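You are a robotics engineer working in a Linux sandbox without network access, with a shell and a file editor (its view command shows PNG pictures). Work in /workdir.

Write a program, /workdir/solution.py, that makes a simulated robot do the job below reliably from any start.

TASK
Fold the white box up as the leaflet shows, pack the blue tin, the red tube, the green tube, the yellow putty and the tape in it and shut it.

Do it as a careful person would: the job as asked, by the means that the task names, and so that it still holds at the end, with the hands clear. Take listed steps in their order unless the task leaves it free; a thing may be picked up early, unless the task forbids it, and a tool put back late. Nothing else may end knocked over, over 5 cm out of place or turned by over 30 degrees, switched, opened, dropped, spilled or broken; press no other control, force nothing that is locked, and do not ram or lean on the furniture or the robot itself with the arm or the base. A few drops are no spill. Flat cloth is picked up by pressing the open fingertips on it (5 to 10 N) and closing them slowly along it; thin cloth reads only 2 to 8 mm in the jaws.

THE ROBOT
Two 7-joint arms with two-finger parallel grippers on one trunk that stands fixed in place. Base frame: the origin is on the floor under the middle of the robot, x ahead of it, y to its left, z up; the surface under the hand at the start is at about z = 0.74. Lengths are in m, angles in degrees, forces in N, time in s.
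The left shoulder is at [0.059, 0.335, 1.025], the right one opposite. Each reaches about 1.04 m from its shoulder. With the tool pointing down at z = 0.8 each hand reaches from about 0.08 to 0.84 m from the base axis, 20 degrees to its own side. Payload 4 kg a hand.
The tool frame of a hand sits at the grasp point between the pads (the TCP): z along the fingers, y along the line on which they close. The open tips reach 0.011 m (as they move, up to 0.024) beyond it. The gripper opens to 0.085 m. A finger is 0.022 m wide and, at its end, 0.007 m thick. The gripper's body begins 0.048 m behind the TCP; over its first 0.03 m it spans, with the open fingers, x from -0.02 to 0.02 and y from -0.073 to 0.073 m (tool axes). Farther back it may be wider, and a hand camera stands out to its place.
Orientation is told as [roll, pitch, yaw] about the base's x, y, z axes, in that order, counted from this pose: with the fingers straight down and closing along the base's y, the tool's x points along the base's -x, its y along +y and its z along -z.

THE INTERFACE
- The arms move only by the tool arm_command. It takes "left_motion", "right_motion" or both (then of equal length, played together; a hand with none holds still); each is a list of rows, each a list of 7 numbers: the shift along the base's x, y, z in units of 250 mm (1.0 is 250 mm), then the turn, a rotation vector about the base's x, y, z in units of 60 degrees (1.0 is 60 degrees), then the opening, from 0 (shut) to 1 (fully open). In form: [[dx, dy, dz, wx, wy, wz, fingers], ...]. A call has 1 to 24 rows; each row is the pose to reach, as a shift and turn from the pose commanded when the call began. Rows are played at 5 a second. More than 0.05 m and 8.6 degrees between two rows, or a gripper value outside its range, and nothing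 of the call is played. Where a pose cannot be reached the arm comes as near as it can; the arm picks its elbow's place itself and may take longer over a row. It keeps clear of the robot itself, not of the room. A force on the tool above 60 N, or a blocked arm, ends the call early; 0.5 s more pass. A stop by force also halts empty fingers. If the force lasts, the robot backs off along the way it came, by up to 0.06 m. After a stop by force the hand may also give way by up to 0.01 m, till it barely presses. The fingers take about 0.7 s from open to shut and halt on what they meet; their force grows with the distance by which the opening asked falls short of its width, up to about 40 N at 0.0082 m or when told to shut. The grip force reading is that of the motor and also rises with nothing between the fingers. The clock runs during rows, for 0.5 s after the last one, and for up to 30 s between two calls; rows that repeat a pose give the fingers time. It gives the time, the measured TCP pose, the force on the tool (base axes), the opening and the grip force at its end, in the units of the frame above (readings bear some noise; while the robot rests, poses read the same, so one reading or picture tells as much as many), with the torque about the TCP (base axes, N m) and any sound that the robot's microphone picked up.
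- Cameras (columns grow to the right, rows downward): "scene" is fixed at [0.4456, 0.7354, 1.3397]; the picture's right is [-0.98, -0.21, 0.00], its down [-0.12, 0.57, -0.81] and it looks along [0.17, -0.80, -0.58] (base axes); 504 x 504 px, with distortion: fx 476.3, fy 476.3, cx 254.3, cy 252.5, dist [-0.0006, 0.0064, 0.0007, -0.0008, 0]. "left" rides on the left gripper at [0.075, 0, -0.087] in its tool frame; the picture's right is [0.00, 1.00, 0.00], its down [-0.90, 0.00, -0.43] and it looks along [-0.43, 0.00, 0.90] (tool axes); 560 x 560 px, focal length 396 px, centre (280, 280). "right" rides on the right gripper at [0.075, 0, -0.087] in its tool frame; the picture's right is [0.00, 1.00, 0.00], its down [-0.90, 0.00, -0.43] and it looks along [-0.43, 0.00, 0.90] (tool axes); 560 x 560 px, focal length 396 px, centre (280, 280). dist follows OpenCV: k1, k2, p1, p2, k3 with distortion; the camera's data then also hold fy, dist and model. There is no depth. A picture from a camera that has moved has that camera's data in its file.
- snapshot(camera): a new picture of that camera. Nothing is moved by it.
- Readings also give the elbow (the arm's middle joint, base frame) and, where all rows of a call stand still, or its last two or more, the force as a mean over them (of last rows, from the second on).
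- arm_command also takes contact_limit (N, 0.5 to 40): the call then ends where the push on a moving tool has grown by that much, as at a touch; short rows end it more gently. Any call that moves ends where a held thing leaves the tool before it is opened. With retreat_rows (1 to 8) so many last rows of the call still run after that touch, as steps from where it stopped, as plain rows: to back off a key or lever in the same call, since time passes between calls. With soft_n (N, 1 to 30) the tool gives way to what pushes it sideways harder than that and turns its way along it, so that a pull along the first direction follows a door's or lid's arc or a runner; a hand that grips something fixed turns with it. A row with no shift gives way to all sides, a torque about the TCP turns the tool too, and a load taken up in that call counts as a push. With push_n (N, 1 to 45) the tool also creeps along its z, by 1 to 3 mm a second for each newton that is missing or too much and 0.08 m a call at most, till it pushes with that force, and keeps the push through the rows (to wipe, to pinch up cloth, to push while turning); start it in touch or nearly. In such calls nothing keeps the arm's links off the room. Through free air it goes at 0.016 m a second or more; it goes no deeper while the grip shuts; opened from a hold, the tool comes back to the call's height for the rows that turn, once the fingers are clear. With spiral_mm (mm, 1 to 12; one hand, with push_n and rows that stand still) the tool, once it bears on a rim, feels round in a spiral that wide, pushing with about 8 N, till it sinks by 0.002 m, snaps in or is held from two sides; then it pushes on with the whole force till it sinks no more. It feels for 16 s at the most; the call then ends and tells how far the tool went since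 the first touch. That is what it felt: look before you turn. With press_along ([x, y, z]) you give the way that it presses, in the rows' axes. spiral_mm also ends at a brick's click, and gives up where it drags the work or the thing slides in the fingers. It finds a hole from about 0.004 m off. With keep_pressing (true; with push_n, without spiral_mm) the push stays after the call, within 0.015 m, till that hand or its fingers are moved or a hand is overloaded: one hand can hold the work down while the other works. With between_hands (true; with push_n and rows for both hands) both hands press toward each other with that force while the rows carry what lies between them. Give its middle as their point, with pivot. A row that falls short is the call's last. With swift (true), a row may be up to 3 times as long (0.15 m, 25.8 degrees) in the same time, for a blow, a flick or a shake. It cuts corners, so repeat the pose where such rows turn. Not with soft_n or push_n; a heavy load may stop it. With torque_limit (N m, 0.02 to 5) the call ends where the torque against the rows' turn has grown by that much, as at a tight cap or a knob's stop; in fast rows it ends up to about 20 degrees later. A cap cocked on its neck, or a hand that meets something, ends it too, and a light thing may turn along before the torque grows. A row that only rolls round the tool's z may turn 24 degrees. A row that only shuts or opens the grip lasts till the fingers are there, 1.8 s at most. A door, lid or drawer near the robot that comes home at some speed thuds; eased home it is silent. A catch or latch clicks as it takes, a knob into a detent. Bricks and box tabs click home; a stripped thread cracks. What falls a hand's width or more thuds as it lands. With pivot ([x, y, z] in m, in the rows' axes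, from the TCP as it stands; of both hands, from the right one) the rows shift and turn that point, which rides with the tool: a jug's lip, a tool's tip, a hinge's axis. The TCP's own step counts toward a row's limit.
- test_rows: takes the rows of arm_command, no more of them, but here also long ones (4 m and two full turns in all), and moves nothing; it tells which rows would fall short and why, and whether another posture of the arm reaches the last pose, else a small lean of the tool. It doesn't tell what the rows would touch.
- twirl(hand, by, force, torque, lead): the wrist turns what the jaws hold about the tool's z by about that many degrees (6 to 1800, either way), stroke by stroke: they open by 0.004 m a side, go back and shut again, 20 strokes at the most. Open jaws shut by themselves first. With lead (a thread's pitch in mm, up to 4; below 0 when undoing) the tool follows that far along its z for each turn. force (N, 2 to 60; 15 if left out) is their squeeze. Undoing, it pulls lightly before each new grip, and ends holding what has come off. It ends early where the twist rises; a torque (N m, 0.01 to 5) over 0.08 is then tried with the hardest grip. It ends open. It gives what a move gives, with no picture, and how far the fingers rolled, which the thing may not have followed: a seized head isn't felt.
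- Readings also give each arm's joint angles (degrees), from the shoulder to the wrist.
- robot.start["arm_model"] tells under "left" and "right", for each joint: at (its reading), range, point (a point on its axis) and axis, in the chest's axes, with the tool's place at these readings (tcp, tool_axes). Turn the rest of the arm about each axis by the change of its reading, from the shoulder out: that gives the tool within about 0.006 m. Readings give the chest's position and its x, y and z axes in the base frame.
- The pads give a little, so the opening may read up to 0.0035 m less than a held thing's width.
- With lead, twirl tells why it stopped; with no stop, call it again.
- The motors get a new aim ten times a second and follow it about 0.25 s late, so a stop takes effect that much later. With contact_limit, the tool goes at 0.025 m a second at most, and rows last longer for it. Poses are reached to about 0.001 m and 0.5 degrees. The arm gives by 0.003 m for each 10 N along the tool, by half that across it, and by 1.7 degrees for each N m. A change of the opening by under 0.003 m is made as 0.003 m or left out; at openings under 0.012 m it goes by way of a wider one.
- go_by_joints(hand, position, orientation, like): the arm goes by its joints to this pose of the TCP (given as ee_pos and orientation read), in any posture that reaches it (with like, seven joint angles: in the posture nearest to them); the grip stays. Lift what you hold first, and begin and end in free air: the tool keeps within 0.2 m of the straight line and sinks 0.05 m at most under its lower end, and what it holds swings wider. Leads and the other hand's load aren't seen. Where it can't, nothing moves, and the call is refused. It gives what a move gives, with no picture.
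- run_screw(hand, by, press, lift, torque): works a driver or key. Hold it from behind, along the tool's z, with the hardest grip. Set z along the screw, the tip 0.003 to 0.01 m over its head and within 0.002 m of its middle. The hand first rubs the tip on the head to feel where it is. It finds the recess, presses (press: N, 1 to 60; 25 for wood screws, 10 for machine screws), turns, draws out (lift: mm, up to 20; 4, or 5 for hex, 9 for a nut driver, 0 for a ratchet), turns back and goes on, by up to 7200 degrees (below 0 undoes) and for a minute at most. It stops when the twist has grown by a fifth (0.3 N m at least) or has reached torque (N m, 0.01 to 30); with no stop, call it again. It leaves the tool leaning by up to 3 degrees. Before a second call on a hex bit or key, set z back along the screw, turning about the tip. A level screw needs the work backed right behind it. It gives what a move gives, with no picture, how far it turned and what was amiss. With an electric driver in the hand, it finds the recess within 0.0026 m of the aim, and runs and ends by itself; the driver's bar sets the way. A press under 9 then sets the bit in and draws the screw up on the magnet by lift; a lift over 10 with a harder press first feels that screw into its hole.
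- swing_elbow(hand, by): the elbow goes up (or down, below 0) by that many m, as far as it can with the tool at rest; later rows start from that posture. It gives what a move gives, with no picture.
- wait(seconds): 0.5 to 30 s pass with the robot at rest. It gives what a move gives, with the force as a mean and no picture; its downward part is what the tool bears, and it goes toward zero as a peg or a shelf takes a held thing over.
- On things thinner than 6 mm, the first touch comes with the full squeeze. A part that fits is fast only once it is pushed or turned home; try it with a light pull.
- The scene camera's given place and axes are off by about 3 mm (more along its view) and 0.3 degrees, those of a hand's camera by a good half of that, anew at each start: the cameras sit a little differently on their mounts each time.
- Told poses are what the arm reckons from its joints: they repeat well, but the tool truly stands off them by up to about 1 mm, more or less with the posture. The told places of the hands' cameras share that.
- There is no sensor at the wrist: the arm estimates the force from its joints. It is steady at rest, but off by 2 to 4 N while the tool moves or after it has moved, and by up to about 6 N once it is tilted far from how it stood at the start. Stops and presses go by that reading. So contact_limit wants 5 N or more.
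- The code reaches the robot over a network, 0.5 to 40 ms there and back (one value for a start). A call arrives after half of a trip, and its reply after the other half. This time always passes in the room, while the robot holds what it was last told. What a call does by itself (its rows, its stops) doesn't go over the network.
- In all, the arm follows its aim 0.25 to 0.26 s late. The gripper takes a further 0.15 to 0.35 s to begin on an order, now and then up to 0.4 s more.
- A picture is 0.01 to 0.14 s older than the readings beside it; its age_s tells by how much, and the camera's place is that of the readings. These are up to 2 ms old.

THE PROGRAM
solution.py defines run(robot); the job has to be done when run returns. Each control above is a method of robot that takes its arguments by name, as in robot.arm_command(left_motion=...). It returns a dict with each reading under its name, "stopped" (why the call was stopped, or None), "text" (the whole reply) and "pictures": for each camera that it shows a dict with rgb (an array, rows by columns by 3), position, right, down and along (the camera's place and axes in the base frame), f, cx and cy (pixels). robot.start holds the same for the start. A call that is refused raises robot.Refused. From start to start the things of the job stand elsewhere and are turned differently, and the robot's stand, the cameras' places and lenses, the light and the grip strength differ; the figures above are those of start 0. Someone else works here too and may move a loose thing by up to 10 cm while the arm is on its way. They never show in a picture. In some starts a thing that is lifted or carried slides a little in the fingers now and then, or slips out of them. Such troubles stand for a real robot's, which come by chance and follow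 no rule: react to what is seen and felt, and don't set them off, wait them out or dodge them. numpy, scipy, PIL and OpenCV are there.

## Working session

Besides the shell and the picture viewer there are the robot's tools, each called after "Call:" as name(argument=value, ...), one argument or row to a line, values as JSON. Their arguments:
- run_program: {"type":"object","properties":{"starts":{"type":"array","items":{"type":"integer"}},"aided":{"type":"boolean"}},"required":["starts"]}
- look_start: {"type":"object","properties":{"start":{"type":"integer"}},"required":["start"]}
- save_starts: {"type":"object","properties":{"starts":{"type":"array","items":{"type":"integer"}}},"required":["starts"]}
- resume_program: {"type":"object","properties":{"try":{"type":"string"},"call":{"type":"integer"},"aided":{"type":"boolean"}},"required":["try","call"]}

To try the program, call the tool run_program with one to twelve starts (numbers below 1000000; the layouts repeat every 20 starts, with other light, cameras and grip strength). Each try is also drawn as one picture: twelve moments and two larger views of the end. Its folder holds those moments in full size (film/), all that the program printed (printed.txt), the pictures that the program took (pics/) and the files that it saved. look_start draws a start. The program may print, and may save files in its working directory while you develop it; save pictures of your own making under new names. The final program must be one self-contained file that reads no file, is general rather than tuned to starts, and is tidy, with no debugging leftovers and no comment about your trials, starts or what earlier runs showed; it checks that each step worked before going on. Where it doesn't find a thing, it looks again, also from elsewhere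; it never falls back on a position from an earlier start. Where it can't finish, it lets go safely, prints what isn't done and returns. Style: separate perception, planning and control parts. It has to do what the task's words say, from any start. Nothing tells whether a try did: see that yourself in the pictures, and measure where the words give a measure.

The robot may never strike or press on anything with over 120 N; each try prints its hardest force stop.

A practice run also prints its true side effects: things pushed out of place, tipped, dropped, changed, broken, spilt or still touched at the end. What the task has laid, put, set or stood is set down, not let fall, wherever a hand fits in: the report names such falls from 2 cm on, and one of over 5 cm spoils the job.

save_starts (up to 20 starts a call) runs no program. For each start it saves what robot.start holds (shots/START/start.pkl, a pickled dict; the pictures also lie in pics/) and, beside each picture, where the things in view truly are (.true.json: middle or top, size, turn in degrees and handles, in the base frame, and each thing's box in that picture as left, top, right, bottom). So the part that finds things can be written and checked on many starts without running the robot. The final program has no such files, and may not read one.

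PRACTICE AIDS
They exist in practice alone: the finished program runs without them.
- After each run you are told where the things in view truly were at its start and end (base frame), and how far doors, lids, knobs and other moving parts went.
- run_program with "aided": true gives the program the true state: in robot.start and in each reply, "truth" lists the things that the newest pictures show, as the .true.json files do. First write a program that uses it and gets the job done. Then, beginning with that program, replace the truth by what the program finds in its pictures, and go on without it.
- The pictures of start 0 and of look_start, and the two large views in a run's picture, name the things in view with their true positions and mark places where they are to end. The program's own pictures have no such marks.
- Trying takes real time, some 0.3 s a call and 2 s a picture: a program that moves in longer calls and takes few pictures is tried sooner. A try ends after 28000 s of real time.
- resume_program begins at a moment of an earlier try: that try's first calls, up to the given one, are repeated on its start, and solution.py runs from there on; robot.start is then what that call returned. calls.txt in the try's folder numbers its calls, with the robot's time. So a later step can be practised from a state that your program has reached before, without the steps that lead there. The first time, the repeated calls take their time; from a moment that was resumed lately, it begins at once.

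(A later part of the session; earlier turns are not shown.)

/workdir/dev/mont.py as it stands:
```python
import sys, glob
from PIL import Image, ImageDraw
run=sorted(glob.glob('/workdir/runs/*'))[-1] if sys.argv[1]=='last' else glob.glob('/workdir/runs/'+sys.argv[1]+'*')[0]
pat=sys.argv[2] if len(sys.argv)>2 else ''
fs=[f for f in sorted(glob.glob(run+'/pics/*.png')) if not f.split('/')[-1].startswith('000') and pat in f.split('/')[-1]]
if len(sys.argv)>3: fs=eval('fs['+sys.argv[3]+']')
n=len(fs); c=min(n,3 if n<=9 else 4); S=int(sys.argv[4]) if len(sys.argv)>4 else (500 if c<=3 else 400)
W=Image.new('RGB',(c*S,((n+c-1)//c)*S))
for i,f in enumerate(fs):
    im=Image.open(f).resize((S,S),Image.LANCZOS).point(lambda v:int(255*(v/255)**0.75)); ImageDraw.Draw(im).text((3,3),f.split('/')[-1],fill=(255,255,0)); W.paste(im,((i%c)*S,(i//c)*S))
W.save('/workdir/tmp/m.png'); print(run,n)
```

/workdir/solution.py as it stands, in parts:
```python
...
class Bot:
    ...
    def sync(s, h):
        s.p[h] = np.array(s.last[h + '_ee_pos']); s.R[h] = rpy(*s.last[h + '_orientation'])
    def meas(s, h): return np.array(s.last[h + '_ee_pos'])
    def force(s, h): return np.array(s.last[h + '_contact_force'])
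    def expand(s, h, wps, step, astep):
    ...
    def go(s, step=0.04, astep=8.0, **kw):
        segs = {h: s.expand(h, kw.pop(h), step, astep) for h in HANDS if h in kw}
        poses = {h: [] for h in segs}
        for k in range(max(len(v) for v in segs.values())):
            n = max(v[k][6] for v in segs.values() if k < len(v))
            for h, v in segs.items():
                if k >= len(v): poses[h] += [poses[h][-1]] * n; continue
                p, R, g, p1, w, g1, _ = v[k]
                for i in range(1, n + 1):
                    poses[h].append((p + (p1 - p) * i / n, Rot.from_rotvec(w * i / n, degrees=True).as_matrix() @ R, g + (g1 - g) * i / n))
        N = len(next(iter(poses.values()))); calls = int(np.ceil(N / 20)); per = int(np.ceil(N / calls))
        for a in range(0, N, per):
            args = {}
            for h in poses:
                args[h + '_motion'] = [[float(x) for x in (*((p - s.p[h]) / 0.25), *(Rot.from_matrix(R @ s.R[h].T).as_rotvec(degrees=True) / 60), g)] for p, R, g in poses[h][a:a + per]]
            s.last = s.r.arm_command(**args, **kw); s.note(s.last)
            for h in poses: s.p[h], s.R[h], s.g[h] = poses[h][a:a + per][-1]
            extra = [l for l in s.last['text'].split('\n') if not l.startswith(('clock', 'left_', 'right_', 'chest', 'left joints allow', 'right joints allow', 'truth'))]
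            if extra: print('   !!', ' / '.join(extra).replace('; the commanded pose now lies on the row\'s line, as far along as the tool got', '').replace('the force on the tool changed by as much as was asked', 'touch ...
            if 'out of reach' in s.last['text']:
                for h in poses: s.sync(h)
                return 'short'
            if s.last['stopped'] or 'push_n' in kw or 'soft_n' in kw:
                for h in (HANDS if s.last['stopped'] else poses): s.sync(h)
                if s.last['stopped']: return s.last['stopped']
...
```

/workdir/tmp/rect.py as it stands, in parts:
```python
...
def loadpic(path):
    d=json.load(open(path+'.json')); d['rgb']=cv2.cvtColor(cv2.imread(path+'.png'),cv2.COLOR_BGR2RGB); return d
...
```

```bash
mkdir -p /workdir/src && cd /workdir && cat > src/10_geometry.py <<'E'
# ======================================================================================
# Geometry.  Lengths are in mm and angles in degrees; z is the height over the table.
# ======================================================================================

TABLE_Z = 740.0
CARD = 1.5
HANDS = ('left', 'right')
UP = np.array([0.0, 0.0, 1.0])
FULL_OPENING = 85.0
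TIP_REACH = 24.0


def unit(vector):
    vector = np.asarray(vector, float)
    return vector / np.linalg.norm(vector)


def turn(axis, angle):
    return Rotation.from_rotvec(unit(axis) * np.radians(angle)).as_matrix()


def heading(angle):
    return np.array([np.cos(np.radians(angle)), np.sin(np.radians(angle))])


def wrapped(angle, period=360.0):
    return (angle + period / 2) % period - period / 2


class Pose(NamedTuple):
    """A hand: the place of its shut fingertips, its yaw, the way its body leans, its opening."""
    x: float
    y: float
    z: float
    yaw: float = 0.0
    lean_x: float = 0.0
    lean_y: float = 0.0
    opening: float = 0.0

    @property
    def tip(self):
        return np.array(self[:3])

    @property
    def axes(self):
        lean = Rotation.from_rotvec([-self.lean_y, self.lean_x, 0.0], degrees=True).as_matrix()
        return lean @ turn(UP, self.yaw) @ np.diag([-1.0, 1.0, -1.0])

    def at(self, tip):
        return Pose(*tip, *self[3:])

    def shifted(self, shift):
        return self.at(self.tip + shift)

    def raised(self, z):
        return self._replace(z=z)

    def opened(self, opening):
        return self._replace(opening=opening)


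def tip_setback(opening):
    """How far the fingertips draw back as the jaws open."""
    return 56.9 - np.sqrt(57.15 ** 2 - (opening / 2 - 5.7) ** 2)


def finger_points(pose):
    """Points on the edges of both fingers, measured from the pose's tip."""
    section = [(0.0, s) for s in range(0, 40, 2)] + [(4.5, 0.0)] + [(11.5, s) for s in range(6, 40, 2)]
    local = [(x, side * (pose.opening / 2 + y), -s - tip_setback(pose.opening))
             for y, s in section for x in (-11.0, 11.0) for side in (-1, 1)]
    return np.array(local) @ pose.axes.T


class Panel(NamedTuple):
    """A stiff piece of the blank, in the flat blank's own frame (u across, v toward the lid)."""
    parent: str
    hinge: tuple
    outward: tuple
    outline: list


def _strip(v0, v1, half0, half1=None):
    half1 = half1 or half0
    return [(-half0, v0), (half0, v0), (half1, v1), (-half1, v1)]


def _panels():
    panels = {
        'base': Panel('', (0, 0), (0, 0), _strip(-75.7, 75.8, 81.2)),
        'front wall': Panel('base', (0, -75.7), (0, -1), _strip(-75.7, -124.1, 82.0)),
        'wall top': Panel('front wall', (0, -124.1), (0, -1), _strip(-124.1, -130.0, 80.0)),
        'inner wall': Panel('wall top', (0, -130.0), (0, -1), _strip(-130.0, -178.0, 78.5, 76.0)),
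        'back wall': Panel('base', (0, 75.8), (0, 1), _strip(75.8, 124.3, 82.0)),
        'lid': Panel('back wall', (0, 124.3), (0, 1), _strip(124.3, 266.6, 77.1)),
        'flap': Panel('lid', (0, 266.6), (0, 1), _strip(266.6, 307.0, 71.0, 61.0)),
    }
    for name, s in (('near', 1), ('far', -1)):
        def sided(points):
            return [(s * u, v) for u, v in points]
        panels[name + ' side'] = Panel('base', (s * 81.2, 0), (s, 0), sided(
            [(81.2, -72.7), (130, -72.7), (130, 72.7), (81.2, 72.7)]))
        panels[name + ' front ear'] = Panel(name + ' side', (s * 106, -72.7), (0, -1), sided(
            [(83.5, -72.7), (128, -72.7), (128, -113.7), (118, -132.7), (83.5, -132.7)]))
        panels[name + ' back ear'] = Panel(name + ' side', (s * 106, 72.7), (0, 1), sided(
            [(83.5, 72.7), (128, 72.7), (128, 108), (118, 127), (83.5, 127)]))
        panels[name + ' wing'] = Panel('lid', (s * 77.1, 195), (s, 0), sided(
            [(77.1, 130), (89, 134), (102, 146), (112, 161), (118, 174), (118, 244), (77.1, 259.5)]))
    return panels


PANELS = _panels()


class Box:
    """Where the box lies and how far each of its creases is folded."""

    def __init__(self, x, y, yaw, folds=None):
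        self.x, self.y, self.yaw = x, y, yaw
        self.folds = {name: 0.0 for name in PANELS if name != 'base'} | (folds or {})

    def folded(self, folds):
        return Box(self.x, self.y, self.yaw, self.folds | folds)

    def frame(self, name='base'):
        """Rotation and shift that take a panel's flat (u, v, 0) to its place in the room."""
        if name == 'base':
            return turn(UP, self.yaw), np.array([self.x, self.y, CARD / 2])
        panel = PANELS[name]
        rotation, shift = self.frame(panel.parent)
        hinge = np.array([*panel.hinge, 0.0])
        fold = turn(np.cross([*panel.outward, 0.0], UP), self.folds[name])
        return rotation @ fold, shift + rotation @ (hinge - fold @ hinge)

    def point(self, u, v, name='base'):
        rotation, shift = self.frame(name)
        return rotation @ [u, v, 0.0] + shift

    def outline(self, name):
        rotation, shift = self.frame(name)
        return np.array(PANELS[name].outline) @ rotation[:, :2].T + shift

    def way(self, u, v):
        return turn(UP, self.yaw) @ [u, v, 0.0]

    def local(self, point):
        return turn(UP, -self.yaw) @ (np.asarray(point) - [self.x, self.y, 0.0])

    def pose(self, u, v, z, yaw=0.0, lean=(0.0, 0.0), opening=0.0):
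        """A hand's pose in the box's frame; at yaw 0 the jaws close along v."""
        x, y, _ = self.point(u, v)
        return Pose(x, y, z, yaw + wrapped(self.yaw - 180), *self.way(*lean)[:2], opening)
E
cat > src/00_head.py <<'E'
"""Fold the white box, pack five things in it and shut it."""
from typing import NamedTuple

import cv2
import numpy as np
from scipy.spatial.transform import Rotation


E
cat > src/40_control.py <<'E'
# ======================================================================================
# Control
# ======================================================================================

FAST, STEADY, SLOW = 40.0, 12.0, 5.0
ARM_STIFFNESS = 2.7


class Trouble(Exception):
    """A step did not work."""


class Arms:
    """Moves the hands.  With mirror set, left and right are swapped for all callers."""

    def __init__(self, robot):
        self.robot = robot
        self.reply = robot.start
        self.flip = np.ones(3)
        self.heard = ''
        self.aim = {hand: self.measured(hand) for hand in HANDS}

    def mirror(self):
        self.flip = self.flip * [1, -1, 1]
        self.aim = {hand: Pose(p.x, -p.y, p.z, -p.yaw, p.lean_x, -p.lean_y, p.opening)
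                    for hand, p in zip(HANDS, (self.aim['right'], self.aim['left']))}

    def _real(self, hand):
        return hand if self.flip[1] > 0 else HANDS[1 - HANDS.index(hand)]

    def _reading(self, hand, name):
        return np.array(self.reply[f'{self._real(hand)}_{name}'])

    def force(self, hand):
        return self._reading(hand, 'contact_force') * self.flip

    def width(self, hand):
        return float(self._reading(hand, 'width')) * 1000

    def measured(self, hand):
        spin = Rotation.from_euler('xyz', self._reading(hand, 'orientation'), degrees=True).as_matrix()
        spin = spin * np.outer(self.flip, self.flip)
        back = spin[:, 2]
        lean = back[:2] / max(np.hypot(*back[:2]), 1e-9) * np.degrees(np.arccos(min(back[2], 1.0)))
        level = Rotation.from_rotvec([lean[1], -lean[0], 0.0], degrees=True).as_matrix() @ spin
        middle = 125 if hand == 'left' else -125
        yaw = middle + wrapped(np.degrees(np.arctan2(level[1, 0], level[0, 0])) - middle)
        tip = self._reading(hand, 'ee_pos') * self.flip * 1000 - UP * TABLE_Z - back * TIP_REACH
        return Pose(*tip, yaw, *lean, min(self.width(hand), FULL_OPENING))

    def _row(self, hand, pose):
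        start = self.aim[hand]
        shift = pose.tip - start.tip - (pose.axes - start.axes)[:, 2] * TIP_REACH
        spin = Rotation.from_matrix(pose.axes @ start.axes.T).as_rotvec(degrees=True)
        return [float(value) for value in (*shift * self.flip / 250, *spin * self.flip * self.flip[1] / 60,
                                           np.clip(pose.opening / FULL_OPENING, 0, 1))]

    def _rows(self, paths, speed):
        """Cuts the hands' paths into rows that are played together."""
        rows, now = [], dict(self.aim)
        for k in range(max(map(len, paths.values()))):
            goal = {hand: path[min(k, len(path) - 1)] for hand, path in paths.items()}
            steps = {hand: np.subtract(goal[hand], now[hand]) for hand in goal}
            count = max(max(np.linalg.norm(s[:3]) / speed, np.linalg.norm(s[3:6]) / min(8.0, speed / 2), 1)
                        for s in steps.values())
            count = int(np.ceil(count - 1e-6))
            rows += [{hand: Pose(*(now[hand] + steps[hand] * i / count)) for hand in goal}
                     for i in range(1, count + 1)]
            now.update(goal)
        return rows

    def move(self, speed=FAST, **paths):
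        """Takes the named hands through their poses, at so many mm a row."""
        paths = {hand: [path] if isinstance(path, Pose) else path for hand, path in paths.items()}
        rows = self._rows(paths, speed)
        per_call = int(np.ceil(len(rows) / np.ceil(len(rows) / 24)))
        for first in range(0, len(rows), per_call):
            self._play(rows[first:first + per_call])

    def _play(self, rows):
        motions = {self._real(hand) + '_motion': [self._row(hand, row[hand]) for row in rows]
                   for hand in rows[0]}
        self.reply = self.robot.arm_command(**motions)
        self.heard += self.reply['text']
        self.aim.update(rows[-1])
        if self.reply['stopped'] or 'out of reach' in self.reply['text']:
            for hand in HANDS if self.reply['stopped'] else rows[0]:
                self.aim[hand] = self.measured(hand).opened(self.aim[hand].opening)
            raise Trouble(self.reply['stopped'] or 'a pose is out of reach')

    def jaws(self, hand, opening):
        self.move(**{hand: [self.aim[hand].opened(opening)] * 3})

    def wait(self, seconds):
        self.reply = self.robot.wait(seconds=seconds)

    def press(self, hand, pose, force, surface=CARD):
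        """Sets the fingertips on the surface under the pose and pushes with about that force."""
        touch = pose.raised(surface - finger_points(pose)[:, 2].min())
        self.move(STEADY, **{hand: touch.shifted(UP * 4)})
        free = self.force(hand)[2]
        self.move(3.0, **{hand: touch.shifted(-UP * force / ARM_STIFFNESS)})
        missing = force - (self.force(hand)[2] - free)
        if abs(missing) > 0.25 * force:
            self.move(3.0, **{hand: self.aim[hand].shifted(-UP * np.clip(missing / ARM_STIFFNESS, -5, 5))})


E
cat > src/30_planning.py <<'E'
# ======================================================================================
# Planning
# ======================================================================================

def sweep(hinge, outward, onward, length, radius, hand, angles, floor=2.0):
    """Poses in which the fingers push a panel round its hinge.

    At angle 0 the panel points outward from the hinge and starts to move onward.  The leading
    corner of the fingertips keeps the radius; they stay over the floor.
    """
    points = finger_points(hand)
    tips = points[np.abs(points @ hand.axes[:, 2] + tip_setback(hand.opening)) < 0.1]
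    corner = tips[np.argmin(tips @ outward)]
    corner = corner - np.cross(outward, onward) * (corner @ np.cross(outward, onward))
    poses = []
    for angle in angles:
        cos, sin = heading(angle)
        along, ahead = outward * cos + onward * sin, onward * cos - outward * sin
        on_panel = (points - corner) @ along + radius <= length
        lead = ((points - corner) @ ahead)[on_panel].max() + CARD / 2
        tip = hinge + along * radius - ahead * lead - corner
        low = floor - tip[2] - points[:, 2].min()
        if low > 0:
            tip = tip + hand.axes[:, 2] * low / hand.axes[2, 2]
        poses.append(hand.at(tip))
    return poses


def fold_path(box, name, place, radius, hand, angles, floor=2.0, length=None):
    """A sweep that folds the named panel; place is a point (u, v) on its crease."""
    panel = PANELS[name]
    rotation, _ = box.frame(panel.parent)
    length = length or max(np.subtract(panel.outline, panel.hinge) @ panel.outward)
    return sweep(box.point(*place, panel.parent), rotation @ [*panel.outward, 0.0], rotation @ UP,
                 length, radius, hand, angles, floor)


def steps(first, last, size=8.0):
    return np.linspace(first, last, int(np.ceil(abs(last - first) / size)) + 1)


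E
cat > dev/harness.py <<'E'
# ---------------- dev harness
import time as _time
from scipy.spatial import cKDTree
from scipy.optimize import least_squares as _lsq
np.set_printoptions(precision=1, suppress=True, linewidth=200)
_log = open('log.txt', 'w')
def print(*a, **k):
    _log.write(' '.join(str(x) for x in a) + '\n'); _log.flush()
TRUTH = {}
def _boxpts(x0, x1, y0, y1, s0, s1, d=8):
    g = np.array(np.meshgrid(*[np.linspace(a, b, int(np.ceil((b - a) / d)) + 1) for a, b in ((x0, x1), (y0, y1), (s0, s1))])).reshape(3, -1).T
    on = np.isin(g[:, 0], (x0, x1)) | np.isin(g[:, 1], (y0, y1)) | np.isin(g[:, 2], (s0, s1))
    return g[on]
def _cyl(r, s0, s1): return np.array([(r * np.cos(a), r * np.sin(a), s) for a in np.linspace(0, 6.28, 32) for s in np.arange(s0, s1, 10.)])
_BODY = np.vstack([_cyl(40, 72, 160), _cyl(46, 160, 385), _boxpts(40, 97, -25, 25, 98, 128), _boxpts(-65, 0, -30, 30, 110, 160), _boxpts(0, 85, -45, 45, 166, 215)])
def hand_points(p):
    w = p.opening; sb = tip_setback(w); pts = [_BODY]
    for s, y, x in [(6 + sb, 11.5 + w / 2, 11), (20 + sb, 11.5 + w / 2, 11), (36 + sb, 14 + w / 2, 11), (50 + sb / 2, 33 + w * .45, 14), (62, 41 + w * .37, 20), (75, 49 + w * .28, 20), (88, 56 + w * .2, 20), (100, 63 + w * .1, 20), (112, 60, 20)]:
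        pts.append(np.array([(a * x, b * y, s) for a in (-1, 0, 1) for b in (-1, 1, -.8, .8)]))
    P = np.vstack(pts) * [1, 1, -1]
    return P @ p.axes.T + p.tip
def hand_gap(a, b): return cKDTree(hand_points(a)).query(hand_points(b))[0].min()
_play0 = Arms._play
def _play(self, rows):
    gaps = [hand_gap(*[r.get(h, self.aim[h]) for h in HANDS]) for r in rows]
    if min(gaps) < 14: print('   ~~ hand gap %.0f at row %d/%d' % (min(gaps), np.argmin(gaps), len(rows)), {h: np.array(p) for h, p in rows[int(np.argmin(gaps))].items()})
    try: _play0(self, rows)
    finally:
        CALLS[0] += 1
        note(self.reply)
        extra = [l for l in self.reply['text'].split('\n') if not l.startswith(('clock', 'left_', 'right_', 'chest', 'left joints allow', 'right joints allow', 'truth'))]
        if extra: print('   !!', ' / '.join(extra)[:400])
Arms._play = _play
CALLS = [0]
def note(r):
    for t in r.get('truth', []) or []: TRUTH[t['name']] = t
def _tname(n, flip):
    a, b = ('right', 'left') if flip > 0 else ('left', 'right')
    n = n.replace('near', a).replace('far', b).replace(' wing', ' lid wing')
    return 'white box ' + {'flap': 'lid flap'}.get(n, n)
def true_box(arms):
    f = arms.flip; t = TRUTH['white box']
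    folds = {n: TRUTH[_tname(n, f[1])]['now'] for n in PANELS if _tname(n, f[1]) in TRUTH}
    c = np.array(t['centre']) * f * 1000
    yaw = t['yaw'] if f[1] > 0 else 180 - t['yaw']
    b = Box(c[0], c[1], yaw % 360, folds)
    if t['tilt'] < 1:
        def res(q):
            bb = Box(*q, folds); out = [q[0] - c[0], q[1] - c[1]]
            for n in folds:
                tt = TRUTH[_tname(n, f[1])]; P = PANELS[n]
                d = np.array(tt['pivot']) * f * 1000 - UP * TABLE_Z - bb.point(*P.hinge, P.parent)
                if 'ear' in n or 'wing' in n:
                    ax = np.array(tt['axis']) * f; d = d - ax * (d @ ax)
                out += list(d[:2])
            return out
        b = Box(*_lsq(res, [b.x, b.y, b.yaw], loss='soft_l1').x, folds)
    b.tilt = t['tilt']
    return b
def snap(arms, cam):
    r = arms.robot.snapshot(camera=cam if cam == 'scene' else arms._real(cam)); note(r); CALLS[0] += 1
def _abbr(n): return ''.join(w[0] for w in n.split()).upper() if ' ' in n else n.upper()
def show(arms, tag=''):
    b = true_box(arms)
    print('%-14s' % tag, ' '.join('%s%s F%s' % (h[0].upper(), b.local(arms.measured(h).tip).round(), (turn(UP, -b.yaw) @ arms.force(h)).round()) for h in HANDS).replace('. ', ' ').replace('.]', ']').replace('  ', ' ').replace('  ', ' '),
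          ' '.join('%s=%.0f' % (_abbr(n), a) for n, a in b.folds.items() if abs(a) > 0.9), 'box %.1f %.1f %.1f/%g' % (b.x, b.y, b.yaw, b.tilt), 't=%.0f' % arms.reply['clock'])
    return b
def begin(robot):
    note(robot.start); arms = Arms(robot)
    for h in HANDS:
        if arms.aim[h].opening < 2.5: arms.aim[h] = arms.aim[h].opened(0.0)
    return arms
E
cat > dev/build.sh <<'E'
#!/bin/bash
cd /workdir; cat src/[0-4]*.py dev/harness.py $1 > solution.py; python3 -c "import ast;ast.parse(open('solution.py').read())"
E
chmod +x dev/build.sh
cat > dev/e2.py <<'E'
def run(robot):
    a = begin(robot); show(a)
    for x, y, lx in ((330, 100, 25), (250, 100, 25), (230, 100, 45)):
        a.move(left=Pose(x, y, 120, 180, 0, 0, 85) if lx == 25 else Pose(x, y, 60, 180, 0, 0, 85)); snap(a, 'left')
    a.move(left=Pose(330, 100, 200, 180, 40, 0, 85)); snap(a, 'left')
    a.move(left=Pose(230, 100, 150, 90, 0, 0, 85)); snap(a, 'left')
    a.move(left=Pose(300, 100, 150, 90, 0, 0, 85)); snap(a, 'left')
    show(a)
E
dev/build.sh dev/e2.py; cat dev/log.sh
```

```text
d=$(ls -d /workdir/runs/* | tail -1); f=$(find $d -name log.txt); cut -c1-${1:-200} $f; tail -5 $d/printed.txt
```

Call:
run_program(
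  starts=[9],
  aided=true,
)

```text
start 9: the program ran to its end; ended at 14 s after 12 calls; force stops 0; side effects: none; picture: runs/014_start9/film.png
truly, at the start (base frame, m): white box middle [0.435, 0.039, 0.741], turned -179.0 degrees; blue tin middle [0.528, 0.34, 0.749], turned 142.0 degrees; white box inside top [0.435, 0.037, 0.742], turned -179.0 degrees; red tube middle [0.368, 0.287, 0.748], turned 13.0 degrees; green tube middle [0.438, -0.324, 0.748], turned 13.0 degrees; yellow putty middle [0.602, -0.139, 0.748], turned 39.0 degrees; tape middle [0.603, -0.275, 0.749], turned 103.0 degrees; white box left lid wing middle [0.535, -0.158, 0.741], turned to 0.0 degrees (shut 90.0, open 0.0); white box lid middle [0.439, -0.157, 0.741], turned to 0.0 degrees (shut 90.0, open 0.0); white box lid flap middle [0.441, -0.248, 0.741], turned to 0.0 degrees (shut 90.0, open 0.0); white box left back ear middle [0.542, -0.059, 0.741], turned to 0.0 degrees (shut 90.0, open 0.0); white box inner wall middle [0.432, 0.192, 0.741], turned to -0.0 degrees (shut 90.0, open 0.0); white box back wall middle [0.437, -0.061, 0.741], turned to -0.0 degrees (shut 90.0, open 0.0); white box left front ear middle [0.539, 0.142, 0.741], turned to -0.0 degrees (shut 90.0, open 0.0); white box wall top middle [0.433, 0.166, 0.741], turned to -0.0 degrees (shut 90.0, open 0.0); white box front wall middle [0.433, 0.139, 0.741], turned to -0.0 degrees (shut 90.0, open 0.0)
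truly, at the end (base frame, m): white box middle [0.435, 0.039, 0.741], turned -179.0 degrees; blue tin middle [0.528, 0.34, 0.749], turned 142.0 degrees; white box inside top [0.435, 0.037, 0.742], turned -179.0 degrees; red tube middle [0.368, 0.287, 0.748], turned 13.0 degrees; green tube middle [0.438, -0.324, 0.748], turned 13.0 degrees; yellow putty middle [0.602, -0.139, 0.748], turned 39.0 degrees; tape middle [0.603, -0.275, 0.749], turned 103.0 degrees; white box right front ear middle [0.328, 0.138, 0.741], turned to -0.0 degrees (shut 90.0, open 0.0); white box right side middle [0.33, 0.037, 0.741], turned to -0.0 degrees (shut 90.0, open 0.0); white box front wall middle [0.433, 0.139, 0.741], turned to -0.0 degrees (shut 90.0, open 0.0); white box wall top middle [0.433, 0.166, 0.741], turned to -0.0 degrees (shut 90.0, open 0.0); white box inner wall middle [0.432, 0.192, 0.741], turned to -0.0 degrees (shut 90.0, open 0.0); white box right back ear middle [0.332, -0.063, 0.741], turned to 0.0 degrees (shut 90.0, open 0.0); white box back wall middle [0.437, -0.061, 0.741], turned to -0.0 degrees (shut 90.0, open 0.0); white box left lid wing middle [0.535, -0.158, 0.741], turned to 0.0 degrees (shut 90.0, open 0.0); white box lid middle [0.439, -0.157, 0.741], turned to 0.0 degrees (shut 90.0, open 0.0)
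truly, parts that move: white box left lid wing turns from 90 (shut) to 0 (open) degrees: 0 at the start, 0 to 0 on the way, 0 at the end; white box lid turns from 90 (shut) to 0 (open) degrees: 0 at the start, 0 to 0 on the way, 0 at the end; white box lid flap turns from 90 (shut) to 0 (open) degrees: 0 at the start, 0 to 0 on the way, 0 at the end; white box left back ear turns from 90 (shut) to 0 (open) degrees: 0 at the start, 0 to 0 on the way, 0 at the end; white box inner wall turns from 90 (shut) to 0 (open) degrees: -0 at the start, -0 to -0 on the way, -0 at the end; white box back wall turns from 90 (shut) to 0 (open) degrees: -0 at the start, -0 to -0 on the way, -0 at the end; white box left front ear turns from 90 (shut) to 0 (open) degrees: -0 at the start, -0 to -0 on the way, -0 at the end; white box wall top turns from 90 (shut) to 0 (open) degrees: -0 at the start, -0 to -0 on the way, -0 at the end
```

```bash
cd /workdir && dev/log.sh; python3 dev/mont.py last
```

```text
               L[ -68 -172 288] F[0 0 0] R[-70 229 260] F[0 0 0]  box 435.4 38.6 181.0/0 t=0
               L[134 -64 149] F[ 1 0 -0] R[-70 229 260] F[-1 0 -1]  box 435.3 38.5 181.1/0 t=14
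/workdir/runs/014_start9 6
```

View /workdir/tmp/m.png

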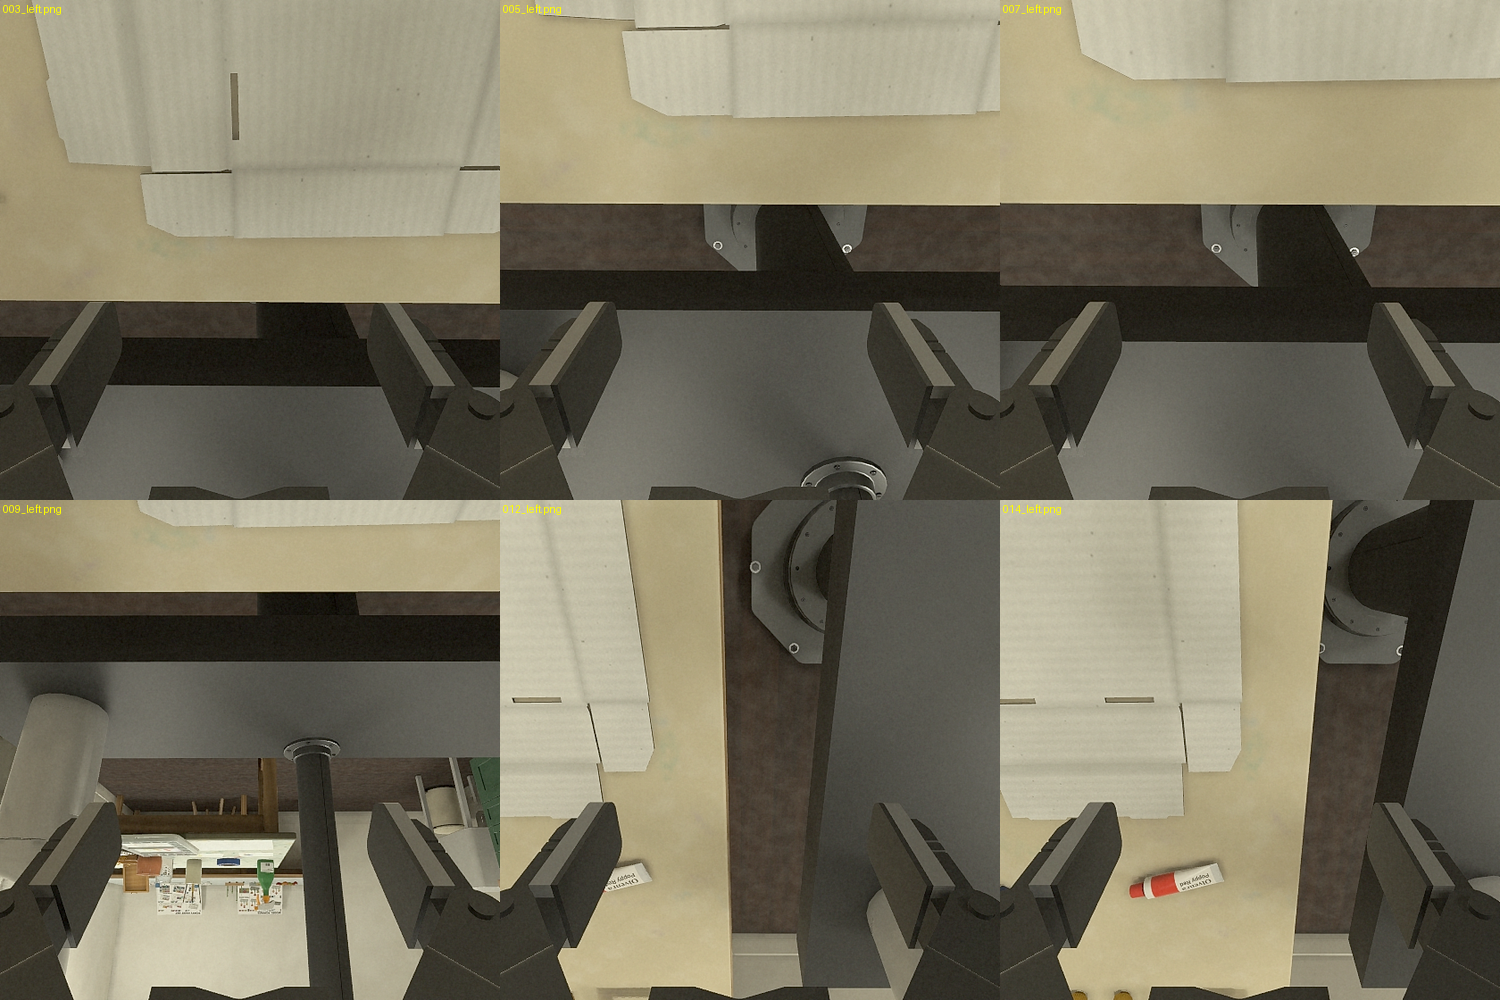

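```bash
cd /workdir && python3 - <<'E'
import sys; sys.path.insert(0,'tmp')
from rect import *
def ray(n,u,v):
    c=loadpic('runs/014_start9/pics/%s_left'%n); u*=1.12; v*=1.12
    d=np.array(c['along'])+(u-c['cx'])/c['f']*np.array(c['right'])+(v-c['cy'])/c['f']*np.array(c['down'])
    return np.array(c['position']),d/np.linalg.norm(d)
def tri(obs,dims=(0,2)):
    A=0;b=0
    for o in obs:
        p,d=ray(*o); p=p[list(dims)]; d=d[list(dims)]; d/=np.linalg.norm(d); M=np.eye(len(dims))-np.outer(d,d); A=A+M; b=b+M@p
    return np.linalg.solve(A,b)
print('top',tri([('003',250,386),('005',250,311),('007',250,342),('009',250,161)]))
print('bottom',tri([('003',250,338),('005',250,271),('007',250,286),('009',250,115)]))
print('table',tri([('003',250,301),('005',250,204),('007',250,204),('009',250,92)]))
print('mast',tri([('005',345,488),('009',312,250)],(0,1,2)))
E
```

```text
top [0.15930441 0.73693015]
bottom [0.16128707 0.67415953]
table [0.24862415 0.73698619]
mast [-0.08081138 -0.00361027  0.73065265]
```

```bash
cd /workdir
cat > dev/stages.py <<'E'
EDGE = 250.8
CLEAR = 75.0
def see(a):
    return true_box(a)

def lift(a, z=CLEAR, hands=HANDS):
    a.move(STEADY, **{h: a.aim[h].raised(max(z, a.aim[h].z)) for h in hands})

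def drag(a, goal):
    for i in range(4):
        box = see(a)
        if np.hypot(box.x - goal.x, box.y - goal.y) < 4 and abs(wrapped(box.yaw - goal.yaw)) < 1: break
        spots = {'left': (-20, -30, (0, -10)), 'right': (-20, 200, (0, 10))}
        poses = {h: box.pose(u, v, 20, 0, lean) for h, (u, v, lean) in spots.items()}
        a.move(**poses)
        for h in HANDS: a.press(h, poses[h], 8)
        g = 1.15
        aim = Box(box.x + g * (goal.x - box.x), box.y + g * (goal.y - box.y), box.yaw + g * wrapped(goal.yaw - box.yaw))
        a.move(STEADY, **{h: aim.pose(u, v, a.aim[h].z, 0, lean) for h, (u, v, lean) in spots.items()})
        show(a, 'dragged')
        lift(a, 20)

def lift_far(a):
    box = see(a)
    hold = box.pose(-94, 110, 30, 0, (-25, 0), 85)
    path = sweep(box.point(-81.2, 20), box.way(1, 0), UP, 211.2, 203, box.pose(0, 0, 0, 0, (28, -8)), steps(-3, 58, 4), floor=-40)
    start = path[0].shifted(box.way(8, 0))
    a.move(left=start.raised(30), right=hold)
    a.press('right', hold, 22); show(a, 'hold')
    a.move(STEADY, left=[start, path[0]]); show(a, 'under')
    a.move(STEADY, left=path[:8]); show(a, 'half')
    a.move(STEADY, left=path[8:]); show(a, 'up'); snap(a, 'scene')
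    a.move(STEADY, left=path[:4:-1]); show(a, 'down')
    a.move(STEADY, left=a.aim['left'].shifted(box.way(25, 0)))
    a.move(2.0, right=a.aim['right'].shifted(UP * 22)); show(a, 'eased')
    lift(a)

def crease(a, hand, box, name, place, radius, pose, top, dwell, floor=2.0, first=0, over=CLEAR, back=70, length=None):
    path = fold_path(box, name, place, radius, pose, steps(first, top), floor, length)
    outward = box.frame(PANELS[name].parent)[0] @ [*PANELS[name].outward, 0.0]
    start = path[0].shifted(outward * 5)
    a.move(**{hand: [a.aim[hand].raised(over), start.raised(over), start.raised(over)]})
    a.move(STEADY, **{hand: [start, start] + path + [path[-1]] * 2}); show(a, name)
    if dwell: a.wait(dwell)
    a.move(STEADY, **{hand: fold_path(box, name, place, radius, pose, steps(top, back, 12), floor, length)}); 
    lift(a, over, [hand]); show(a, '  rest')

def sides(a):
    box = see(a)
    hold = box.pose(0, -35, CLEAR, 0, (0, -25))
    a.move(left=hold, right=box.pose(-120, 40, CLEAR, 0, (-10, 20)))
    a.press('left', hold, 22)
    crease(a, 'right', box, 'far side', (-81.2, 35), 38, box.pose(0, 0, 0, 0, (-10, 20)), 150, 30)
    crease(a, 'right', box, 'near side', (81.2, 35), 40, box.pose(0, 0, 0, 0, (25, 15)), 150, 30, floor=-40, first=-8)
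    snap(a, 'scene')
E
cat > dev/e2.py <<'E'
def run(robot):
    a = begin(robot); show(a)
    a.move(left=a.aim['left'].opened(0), right=a.aim['right'].opened(0))
    drag(a, Box(EDGE + 95, 60, 180)); snap(a, 'scene')
    print('calls', CALLS)
    lift_far(a); print('calls', CALLS)
    sides(a); print('calls', CALLS)
E
dev/build.sh "dev/stages.py dev/e2.py"
```

```text
(no output)
```

Call:
run_program(
  starts=[9],
  aided=true,
)

```text
start 9: the program crashed; ended at 41 s after 26 calls; force stops 0; side effects: kit box right side is still touched; kit box left side is still touched; picture: runs/015_start9/film.png
truly, at the start (base frame, m): white box middle [0.435, 0.039, 0.741], turned -179.0 degrees; blue tin middle [0.528, 0.34, 0.749], turned 142.0 degrees; white box inside top [0.435, 0.037, 0.742], turned -179.0 degrees; red tube middle [0.368, 0.287, 0.748], turned 13.0 degrees; green tube middle [0.438, -0.324, 0.748], turned 13.0 degrees; yellow putty middle [0.602, -0.139, 0.748], turned 39.0 degrees; tape middle [0.603, -0.275, 0.749], turned 103.0 degrees; white box left lid wing middle [0.535, -0.158, 0.741], turned to 0.0 degrees (shut 90.0, open 0.0); white box lid middle [0.439, -0.157, 0.741], turned to 0.0 degrees (shut 90.0, open 0.0); white box lid flap middle [0.441, -0.248, 0.741], turned to 0.0 degrees (shut 90.0, open 0.0); white box left back ear middle [0.542, -0.059, 0.741], turned to 0.0 degrees (shut 90.0, open 0.0); white box inner wall middle [0.432, 0.192, 0.741], turned to -0.0 degrees (shut 90.0, open 0.0); white box back wall middle [0.437, -0.061, 0.741], turned to -0.0 degrees (shut 90.0, open 0.0); white box left front ear middle [0.539, 0.142, 0.741], turned to -0.0 degrees (shut 90.0, open 0.0); white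 box wall top middle [0.433, 0.166, 0.741], turned to -0.0 degrees (shut 90.0, open 0.0); white box front wall middle [0.433, 0.139, 0.741], turned to -0.0 degrees (shut 90.0, open 0.0)
truly, at the end (base frame, m): white box middle [0.364, 0.065, 0.777], turned 176.0 degrees; blue tin middle [0.528, 0.34, 0.749], turned 142.0 degrees; white box inside top [0.364, 0.064, 0.779], turned 176.0 degrees; red tube middle [0.368, 0.287, 0.748], turned 13.0 degrees; green tube middle [0.438, -0.324, 0.748], turned 13.0 degrees; yellow putty middle [0.602, -0.139, 0.748], turned 39.0 degrees; white box left back ear middle [0.453, -0.041, 0.741], turned to 0.2 degrees (shut 90.0, open 0.0); white box right side middle [0.27, 0.072, 0.825], turned to 2.9 degrees (shut 90.0, open 0.0); white box right back ear middle [0.263, -0.027, 0.825], turned to 0.8 degrees (shut 90.0, open 0.0); white box left lid wing middle [0.441, -0.139, 0.747], turned to 14.5 degrees (shut 90.0, open 0.0); white box back wall middle [0.357, -0.035, 0.779], turned to 3.0 degrees (shut 90.0, open 0.0); white box left side middle [0.461, 0.058, 0.741], turned to 25.8 degrees (shut 90.0, open 0.0); white box lid middle [0.354, -0.13, 0.785], turned to 1.9 degrees (shut 90.0, open 0.0); white box right front ear middle [0.277, 0.173, 0.825], turned to 0.0 degrees (shut 90.0, open 0.0); white box right lid wing middle [0.268, -0.127, 0.828], turned to 0.5 degrees (shut 90.0, open 0.0); white box front wall middle [0.371, 0.165, 0.778], turned to 0.4 degrees (shut 90.0, open 0.0)
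truly, parts that move: white box left lid wing turns from 90 (shut) to 0 (open) degrees: 0 at the start, -0.1 to 31.2 on the way, 14.5 at the end; white box lid turns from 90 (shut) to 0 (open) degrees: 0 at the start, 0 to 8.1 on the way, 1.9 at the end; white box lid flap turns from 90 (shut) to 0 (open) degrees: 0 at the start, 0 to 0.3 on the way, 0.3 at the end; white box left back ear turns from 90 (shut) to 0 (open) degrees: 0 at the start, 0 to 0.2 on the way, 0.2 at the end; white box inner wall turns from 90 (shut) to 0 (open) degrees: -0 at the start, -0 to -0 on the way, -0 at the end; white box back wall turns from 90 (shut) to 0 (open) degrees: -0 at the start, -0 to 3 on the way, 3 at the end; white box left front ear turns from 90 (shut) to 0 (open) degrees: -0 at the start, -0 to -0 on the way, 0 at the end; white box wall top turns from 90 (shut) to 0 (open) degrees: -0 at the start, -0 to -0 on the way, 0 at the end
Traceback (most recent call last):
  File "solution.py", line 441, in run
    lift_far(a); print('calls', CALLS)
    ~~~~~~~~^^^
  File "solution.py", line 413, in lift_far
    a.move(STEADY, left=path[:4:-1]); show(a, 'down')
    ~~~~~~^^^^^^^^^^^^^^^^^^^^^^^^^^
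  File "solution.py", line 279, in move
    self._play(rows[first:first + per_call])
    ~~~~~~~~~~^^^^^^^^^^^^^^^^^^^^^^^^^^^^^^
  File "solution.py", line 335, in _play
    try: _play0(self, rows)
         ~~~~~~^^^^^^^^^^^^
  File "solution.py", line 290, in _play
    raise Trouble(self.reply['stopped'] or 'a pose is out of reach')
<run_path>.Trouble: stopped in row 17 (right hand): the held thing left the tool; the commanded pose is now the measured one
```

```bash
cd /workdir && dev/log.sh; python3 dev/mont.py last
```

```text
               L[ -68 -172 288] F[0 0 0] R[-70 229 260] F[0 0 0]  box 435.4 38.6 181.0/0 t=0
dragged        L[ 7 -36 3] F[-4 1 7] R[ 8 193 2] F[-5 2 8]  box 363.3 56.3 179.9/0 t=11
dragged        L[-17 -30 3] F[-5 0 8] R[-16 199 2] F[-3 1 6]  box 349.7 59.3 179.9/0 t=18
calls [17]
hold           L[138 20 29] F[-0 2 0] R[-95 108 -8] F[ 3 1 18]  box 348.9 59.6 180.0/0 t=27
under          L[130 20 -34] F[1 0 1] R[-95 108 -8] F[ 3 0 18] NS=-3 box 348.4 59.6 180.0/0 t=29
half           L[127 26 70] F[ 2 0 -1] R[-90 107 -8] F[ 2 -1 17] BW=3 LID=8 NS=1 FS=21 FW=2 box 358.0 62.0 178.0/22 t=33
up             L[ 77 28 167] F[ 2 0 -0] R[-64 107 -6] F[ 1 0 21] BW=2 LID=5 NS=10 FS=45 FW=31 box 389.0 63.0 176.0/54 t=37
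   !! stopped in row 17 (right hand): the held thing left the tool; the commanded pose is now the measured one
    try: _play0(self, rows)
         ~~~~~~^^^^^^^^^^^^
  File "solution.py", line 290, in _play
    raise Trouble(self.reply['stopped'] or 'a pose is out of reach')
<run_path>.Trouble: stopped in row 17 (right hand): the held thing left the tool; the commanded pose is now the measured one
/workdir/runs/015_start9 2
```

View /workdir/tmp/m.png

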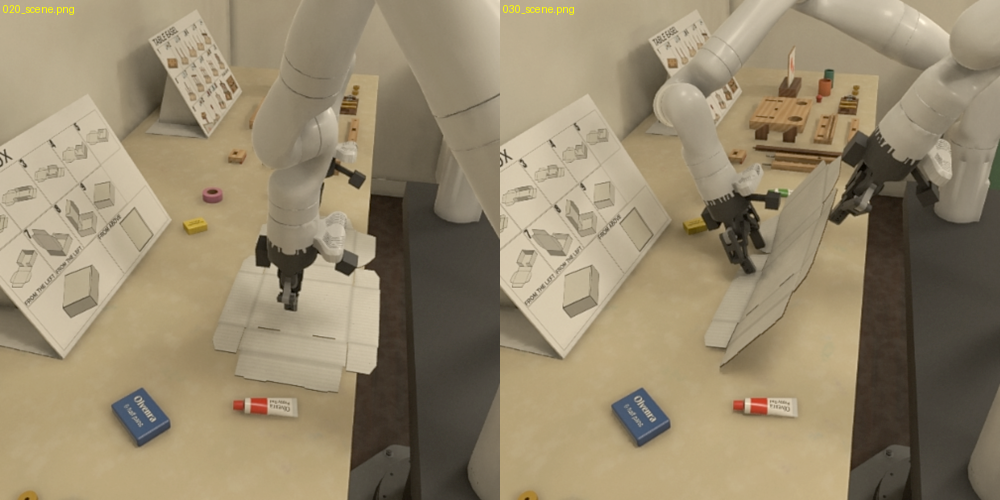

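```bash
cd /workdir && cut -c1-150 runs/015_start9/calls.txt | tail -14
```

```text
13 15.9 s arm_command
14 17.0 s arm_command
15 17.9 s arm_command
16 18.9 s arm_command
17 18.9 s snapshot
18 23.4 s arm_command
19 24.6 s arm_command
20 26.1 s arm_command
21 27.0 s arm_command
22 28.9 s arm_command
23 32.8 s arm_command
24 36.9 s arm_command
25 36.9 s snapshot
26 41.2 s arm_command
```

```bash
cd /workdir && python3 - <<'E'
import re
s=open('src/40_control.py').read()
old=s[s.index("    def move(self"):s.index("    def jaws(")]
new='''    def move(self, speed=FAST, **paths):
        """Takes the named hands through their poses, at so many mm a row."""
        paths = {hand: [path] if isinstance(path, Pose) else path for hand, path in paths.items()}
        rows = self._rows(paths, speed)
        while rows:
            count = int(np.ceil(len(rows) / np.ceil(len(rows) / 24)))
            resting = dict(self.aim)
            halted = self._play(rows[:count])
            if halted is None:
                rows = rows[count:]
            else:
                rest = [resting | row for row in rows[halted:]]
                rows = self._rows({hand: [row[hand] for row in rest] for hand in HANDS}, speed)

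    def _play(self, rows):
        """One call.  Gives the row to go on from if card merely slid off the fingers."""
        motions = {self._real(hand) + '_motion': [self._row(hand, row[hand]) for row in rows]
                   for hand in rows[0]}
        self.reply = self.robot.arm_command(**motions)
        self.heard += self.reply['text']
        self.aim.update(rows[-1])
        why = self.reply['stopped']
        if why or 'out of reach' in self.reply['text']:
            for hand in HANDS if why else rows[0]:
                self.aim[hand] = self.measured(hand).opened(self.aim[hand].opening)
            row = re.search(r'row (\\d+).*held thing left', why or '')
            if row and not self.carrying:
                return min(int(row.group(1)), len(rows)) - 1
            raise Trouble(why or 'a pose is out of reach')
        return None

'''
s=s.replace(old,new).replace("        self.heard = ''\n","        self.heard = ''\n        self.carrying = False\n")
open('src/40_control.py','w').write(s)
s=open('src/00_head.py').read().replace("from typing","import re\nfrom typing"); open('src/00_head.py','w').write(s)
s=open('dev/harness.py').read().replace("try: _play0(self, rows)","try: return _play0(self, rows)")
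s=s.replace("def _abbr(n): return ''.join(w[0] for w in n.split()).upper() if ' ' in n else n.upper()","def _abbr(n): return {'front wall': 'FRONT', 'back wall': 'BACK', 'wall top': 'TOP', 'inner wall': 'INNER'}.get(n) or (''.join(w[0] for w in n.split()).upper() if ' ' in n else n.upper())")
open('dev/harness.py','w').write(s)
s=open('dev/stages.py').read()
s=s.replace("hold = box.pose(-94, 110, 30, 0, (-25, 0), 85)","hold = box.pose(-98, 126, 30, -180, (2, 0), 85)").replace("box.point(-81.2, 20)","box.point(-81.2, 50)").replace("(28, -8)","(25, -8)")
s=s.replace("right=box.pose(-120, 40, CLEAR, 0, (-10, 20))","right=box.pose(-120, 40, CLEAR, -180, (-10, 20))").replace("box.pose(0, 0, 0, 0, (-10, 20))","box.pose(0, 0, 0, -180, (-10, 20))").replace("box.pose(0, 0, 0, 0, (25, 15))","box.pose(0, 0, 0, -180, (25, 15))")
open('dev/stages.py','w').write(s)
E
cat > dev/e2.py <<'E'
def run(robot):
    a = begin(robot); show(a)
    lift_far(a); print('calls', CALLS)
    sides(a); print('calls', CALLS)
E
dev/build.sh "dev/stages.py dev/e2.py"
```

```text
(no output)
```

Call:
resume_program(
  try="015_start9",
  call=17,
  aided=true,
)

```text
start 9: the program crashed; ended at 31 s after 4 calls; force stops 0; side effects: kit box left dust is still touched; kit box left back ear is still touched; picture: runs/016_start9/film.png
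truly, at the start (base frame, m): white box middle [0.435, 0.039, 0.741], turned -179.0 degrees; blue tin middle [0.528, 0.34, 0.749], turned 142.0 degrees; white box inside top [0.435, 0.037, 0.742], turned -179.0 degrees; red tube middle [0.368, 0.287, 0.748], turned 13.0 degrees; green tube middle [0.438, -0.324, 0.748], turned 13.0 degrees; yellow putty middle [0.602, -0.139, 0.748], turned 39.0 degrees; tape middle [0.603, -0.275, 0.749], turned 103.0 degrees; white box left lid wing middle [0.535, -0.158, 0.741], turned to 0.0 degrees (shut 90.0, open 0.0); white box lid middle [0.439, -0.157, 0.741], turned to 0.0 degrees (shut 90.0, open 0.0); white box lid flap middle [0.441, -0.248, 0.741], turned to 0.0 degrees (shut 90.0, open 0.0); white box left back ear middle [0.542, -0.059, 0.741], turned to 0.0 degrees (shut 90.0, open 0.0); white box inner wall middle [0.432, 0.192, 0.741], turned to -0.0 degrees (shut 90.0, open 0.0); white box back wall middle [0.437, -0.061, 0.741], turned to -0.0 degrees (shut 90.0, open 0.0); white box left front ear middle [0.539, 0.142, 0.741], turned to -0.0 degrees (shut 90.0, open 0.0); white box wall top middle [0.433, 0.166, 0.741], turned to -0.0 degrees (shut 90.0, open 0.0); white box front wall middle [0.433, 0.139, 0.741], turned to -0.0 degrees (shut 90.0, open 0.0)
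truly, at the end (base frame, m): white box middle [0.349, 0.06, 0.741], turned -180.0 degrees; blue tin middle [0.528, 0.34, 0.749], turned 142.0 degrees; white box inside top [0.349, 0.058, 0.742], turned -180.0 degrees; red tube middle [0.368, 0.287, 0.748], turned 13.0 degrees; green tube middle [0.438, -0.324, 0.748], turned 13.0 degrees; yellow putty middle [0.602, -0.139, 0.748], turned 39.0 degrees; tape middle [0.603, -0.275, 0.749], turned 103.0 degrees; white box left back ear middle [0.454, -0.039, 0.741], turned to 0.0 degrees (shut 90.0, open 0.0); white box right back ear middle [0.243, -0.04, 0.742], turned to 0.3 degrees (shut 90.0, open 0.0); white box left lid wing middle [0.445, -0.139, 0.741], turned to 0.0 degrees (shut 90.0, open 0.0); white box right side middle [0.243, 0.06, 0.741], turned to 0.3 degrees (shut 90.0, open 0.0); white box back wall middle [0.349, -0.04, 0.741], turned to 0.0 degrees (shut 90.0, open 0.0); white box lid middle [0.349, -0.136, 0.741], turned to -0.0 degrees (shut 90.0, open 0.0); white box left side middle [0.454, 0.06, 0.741], turned to 0.0 degrees (shut 90.0, open 0.0); white box right lid wing middle [0.253, -0.139, 0.741], turned to 0.5 degrees (shut 90.0, open 0.0); white box right front ear middle [0.243, 0.162, 0.741], turned to 0.0 degrees (shut 90.0, open 0.0)
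truly, parts that move: white box left lid wing turns from 90 (shut) to 0 (open) degrees: 0 at the start, 0 to 0.6 on the way, 0 at the end; white box lid turns from 90 (shut) to 0 (open) degrees: 0 at the start, 0 to 0 on the way, -0 at the end; white box lid flap turns from 90 (shut) to 0 (open) degrees: 0 at the start, 0 to 0.3 on the way, 0.3 at the end; white box left back ear turns from 90 (shut) to 0 (open) degrees: 0 at the start, 0 to 0.2 on the way, 0 at the end; white box inner wall turns from 90 (shut) to 0 (open) degrees: -0 at the start, -0 to -0 on the way, -0 at the end; white box back wall turns from 90 (shut) to 0 (open) degrees: -0 at the start, -0 to -0 on the way, 0 at the end; white box left front ear turns from 90 (shut) to 0 (open) degrees: -0 at the start, -0 to -0 on the way, 0 at the end; white box wall top turns from 90 (shut) to 0 (open) degrees: -0 at the start, -0 to -0 on the way, 0 at the end
Traceback (most recent call last):
  File "solution.py", line 452, in run
    lift_far(a); print('calls', CALLS)
    ~~~~~~~~^^^
  File "solution.py", line 424, in lift_far
    a.move(STEADY, left=[start, path[0]]); show(a, 'under')
    ~~~~~~^^^^^^^^^^^^^^^^^^^^^^^^^^^^^^^
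  File "solution.py", line 282, in move
    halted = self._play(rows[:count])
  File "solution.py", line 349, in _play
    try: return _play0(self, rows)
                ~~~~~~^^^^^^^^^^^^
  File "solution.py", line 303, in _play
    raise Trouble(why or 'a pose is out of reach')
<run_path>.Trouble: stopped in row 5 (left hand): the arm was blocked (forearm on the robot's body); the commanded pose is now the measured one
```

```bash
cd /workdir && dev/log.sh; python3 dev/mont.py last
```

```text
               L[-15 -31 20] F[ 0 -0 -1] R[-14 199 20] F[-0 1 -3]  box 348.6 59.7 180.1/0 t=19
hold           L[140 50 29] F[-0 1 0] R[-99 126 -11] F[ 3 3 17]  box 348.6 59.7 180.1/0 t=27
   !! the left forearm leant on something, up to 29 N / stops so far: 1 / stopped in row 5 (left hand): the arm was blocked (forearm on the robot's body); the commanded pose is now the measured one
    try: return _play0(self, rows)
                ~~~~~~^^^^^^^^^^^^
  File "solution.py", line 303, in _play
    raise Trouble(why or 'a pose is out of reach')
<run_path>.Trouble: stopped in row 5 (left hand): the arm was blocked (forearm on the robot's body); the commanded pose is now the measured one
/workdir/runs/016_start9 1
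```

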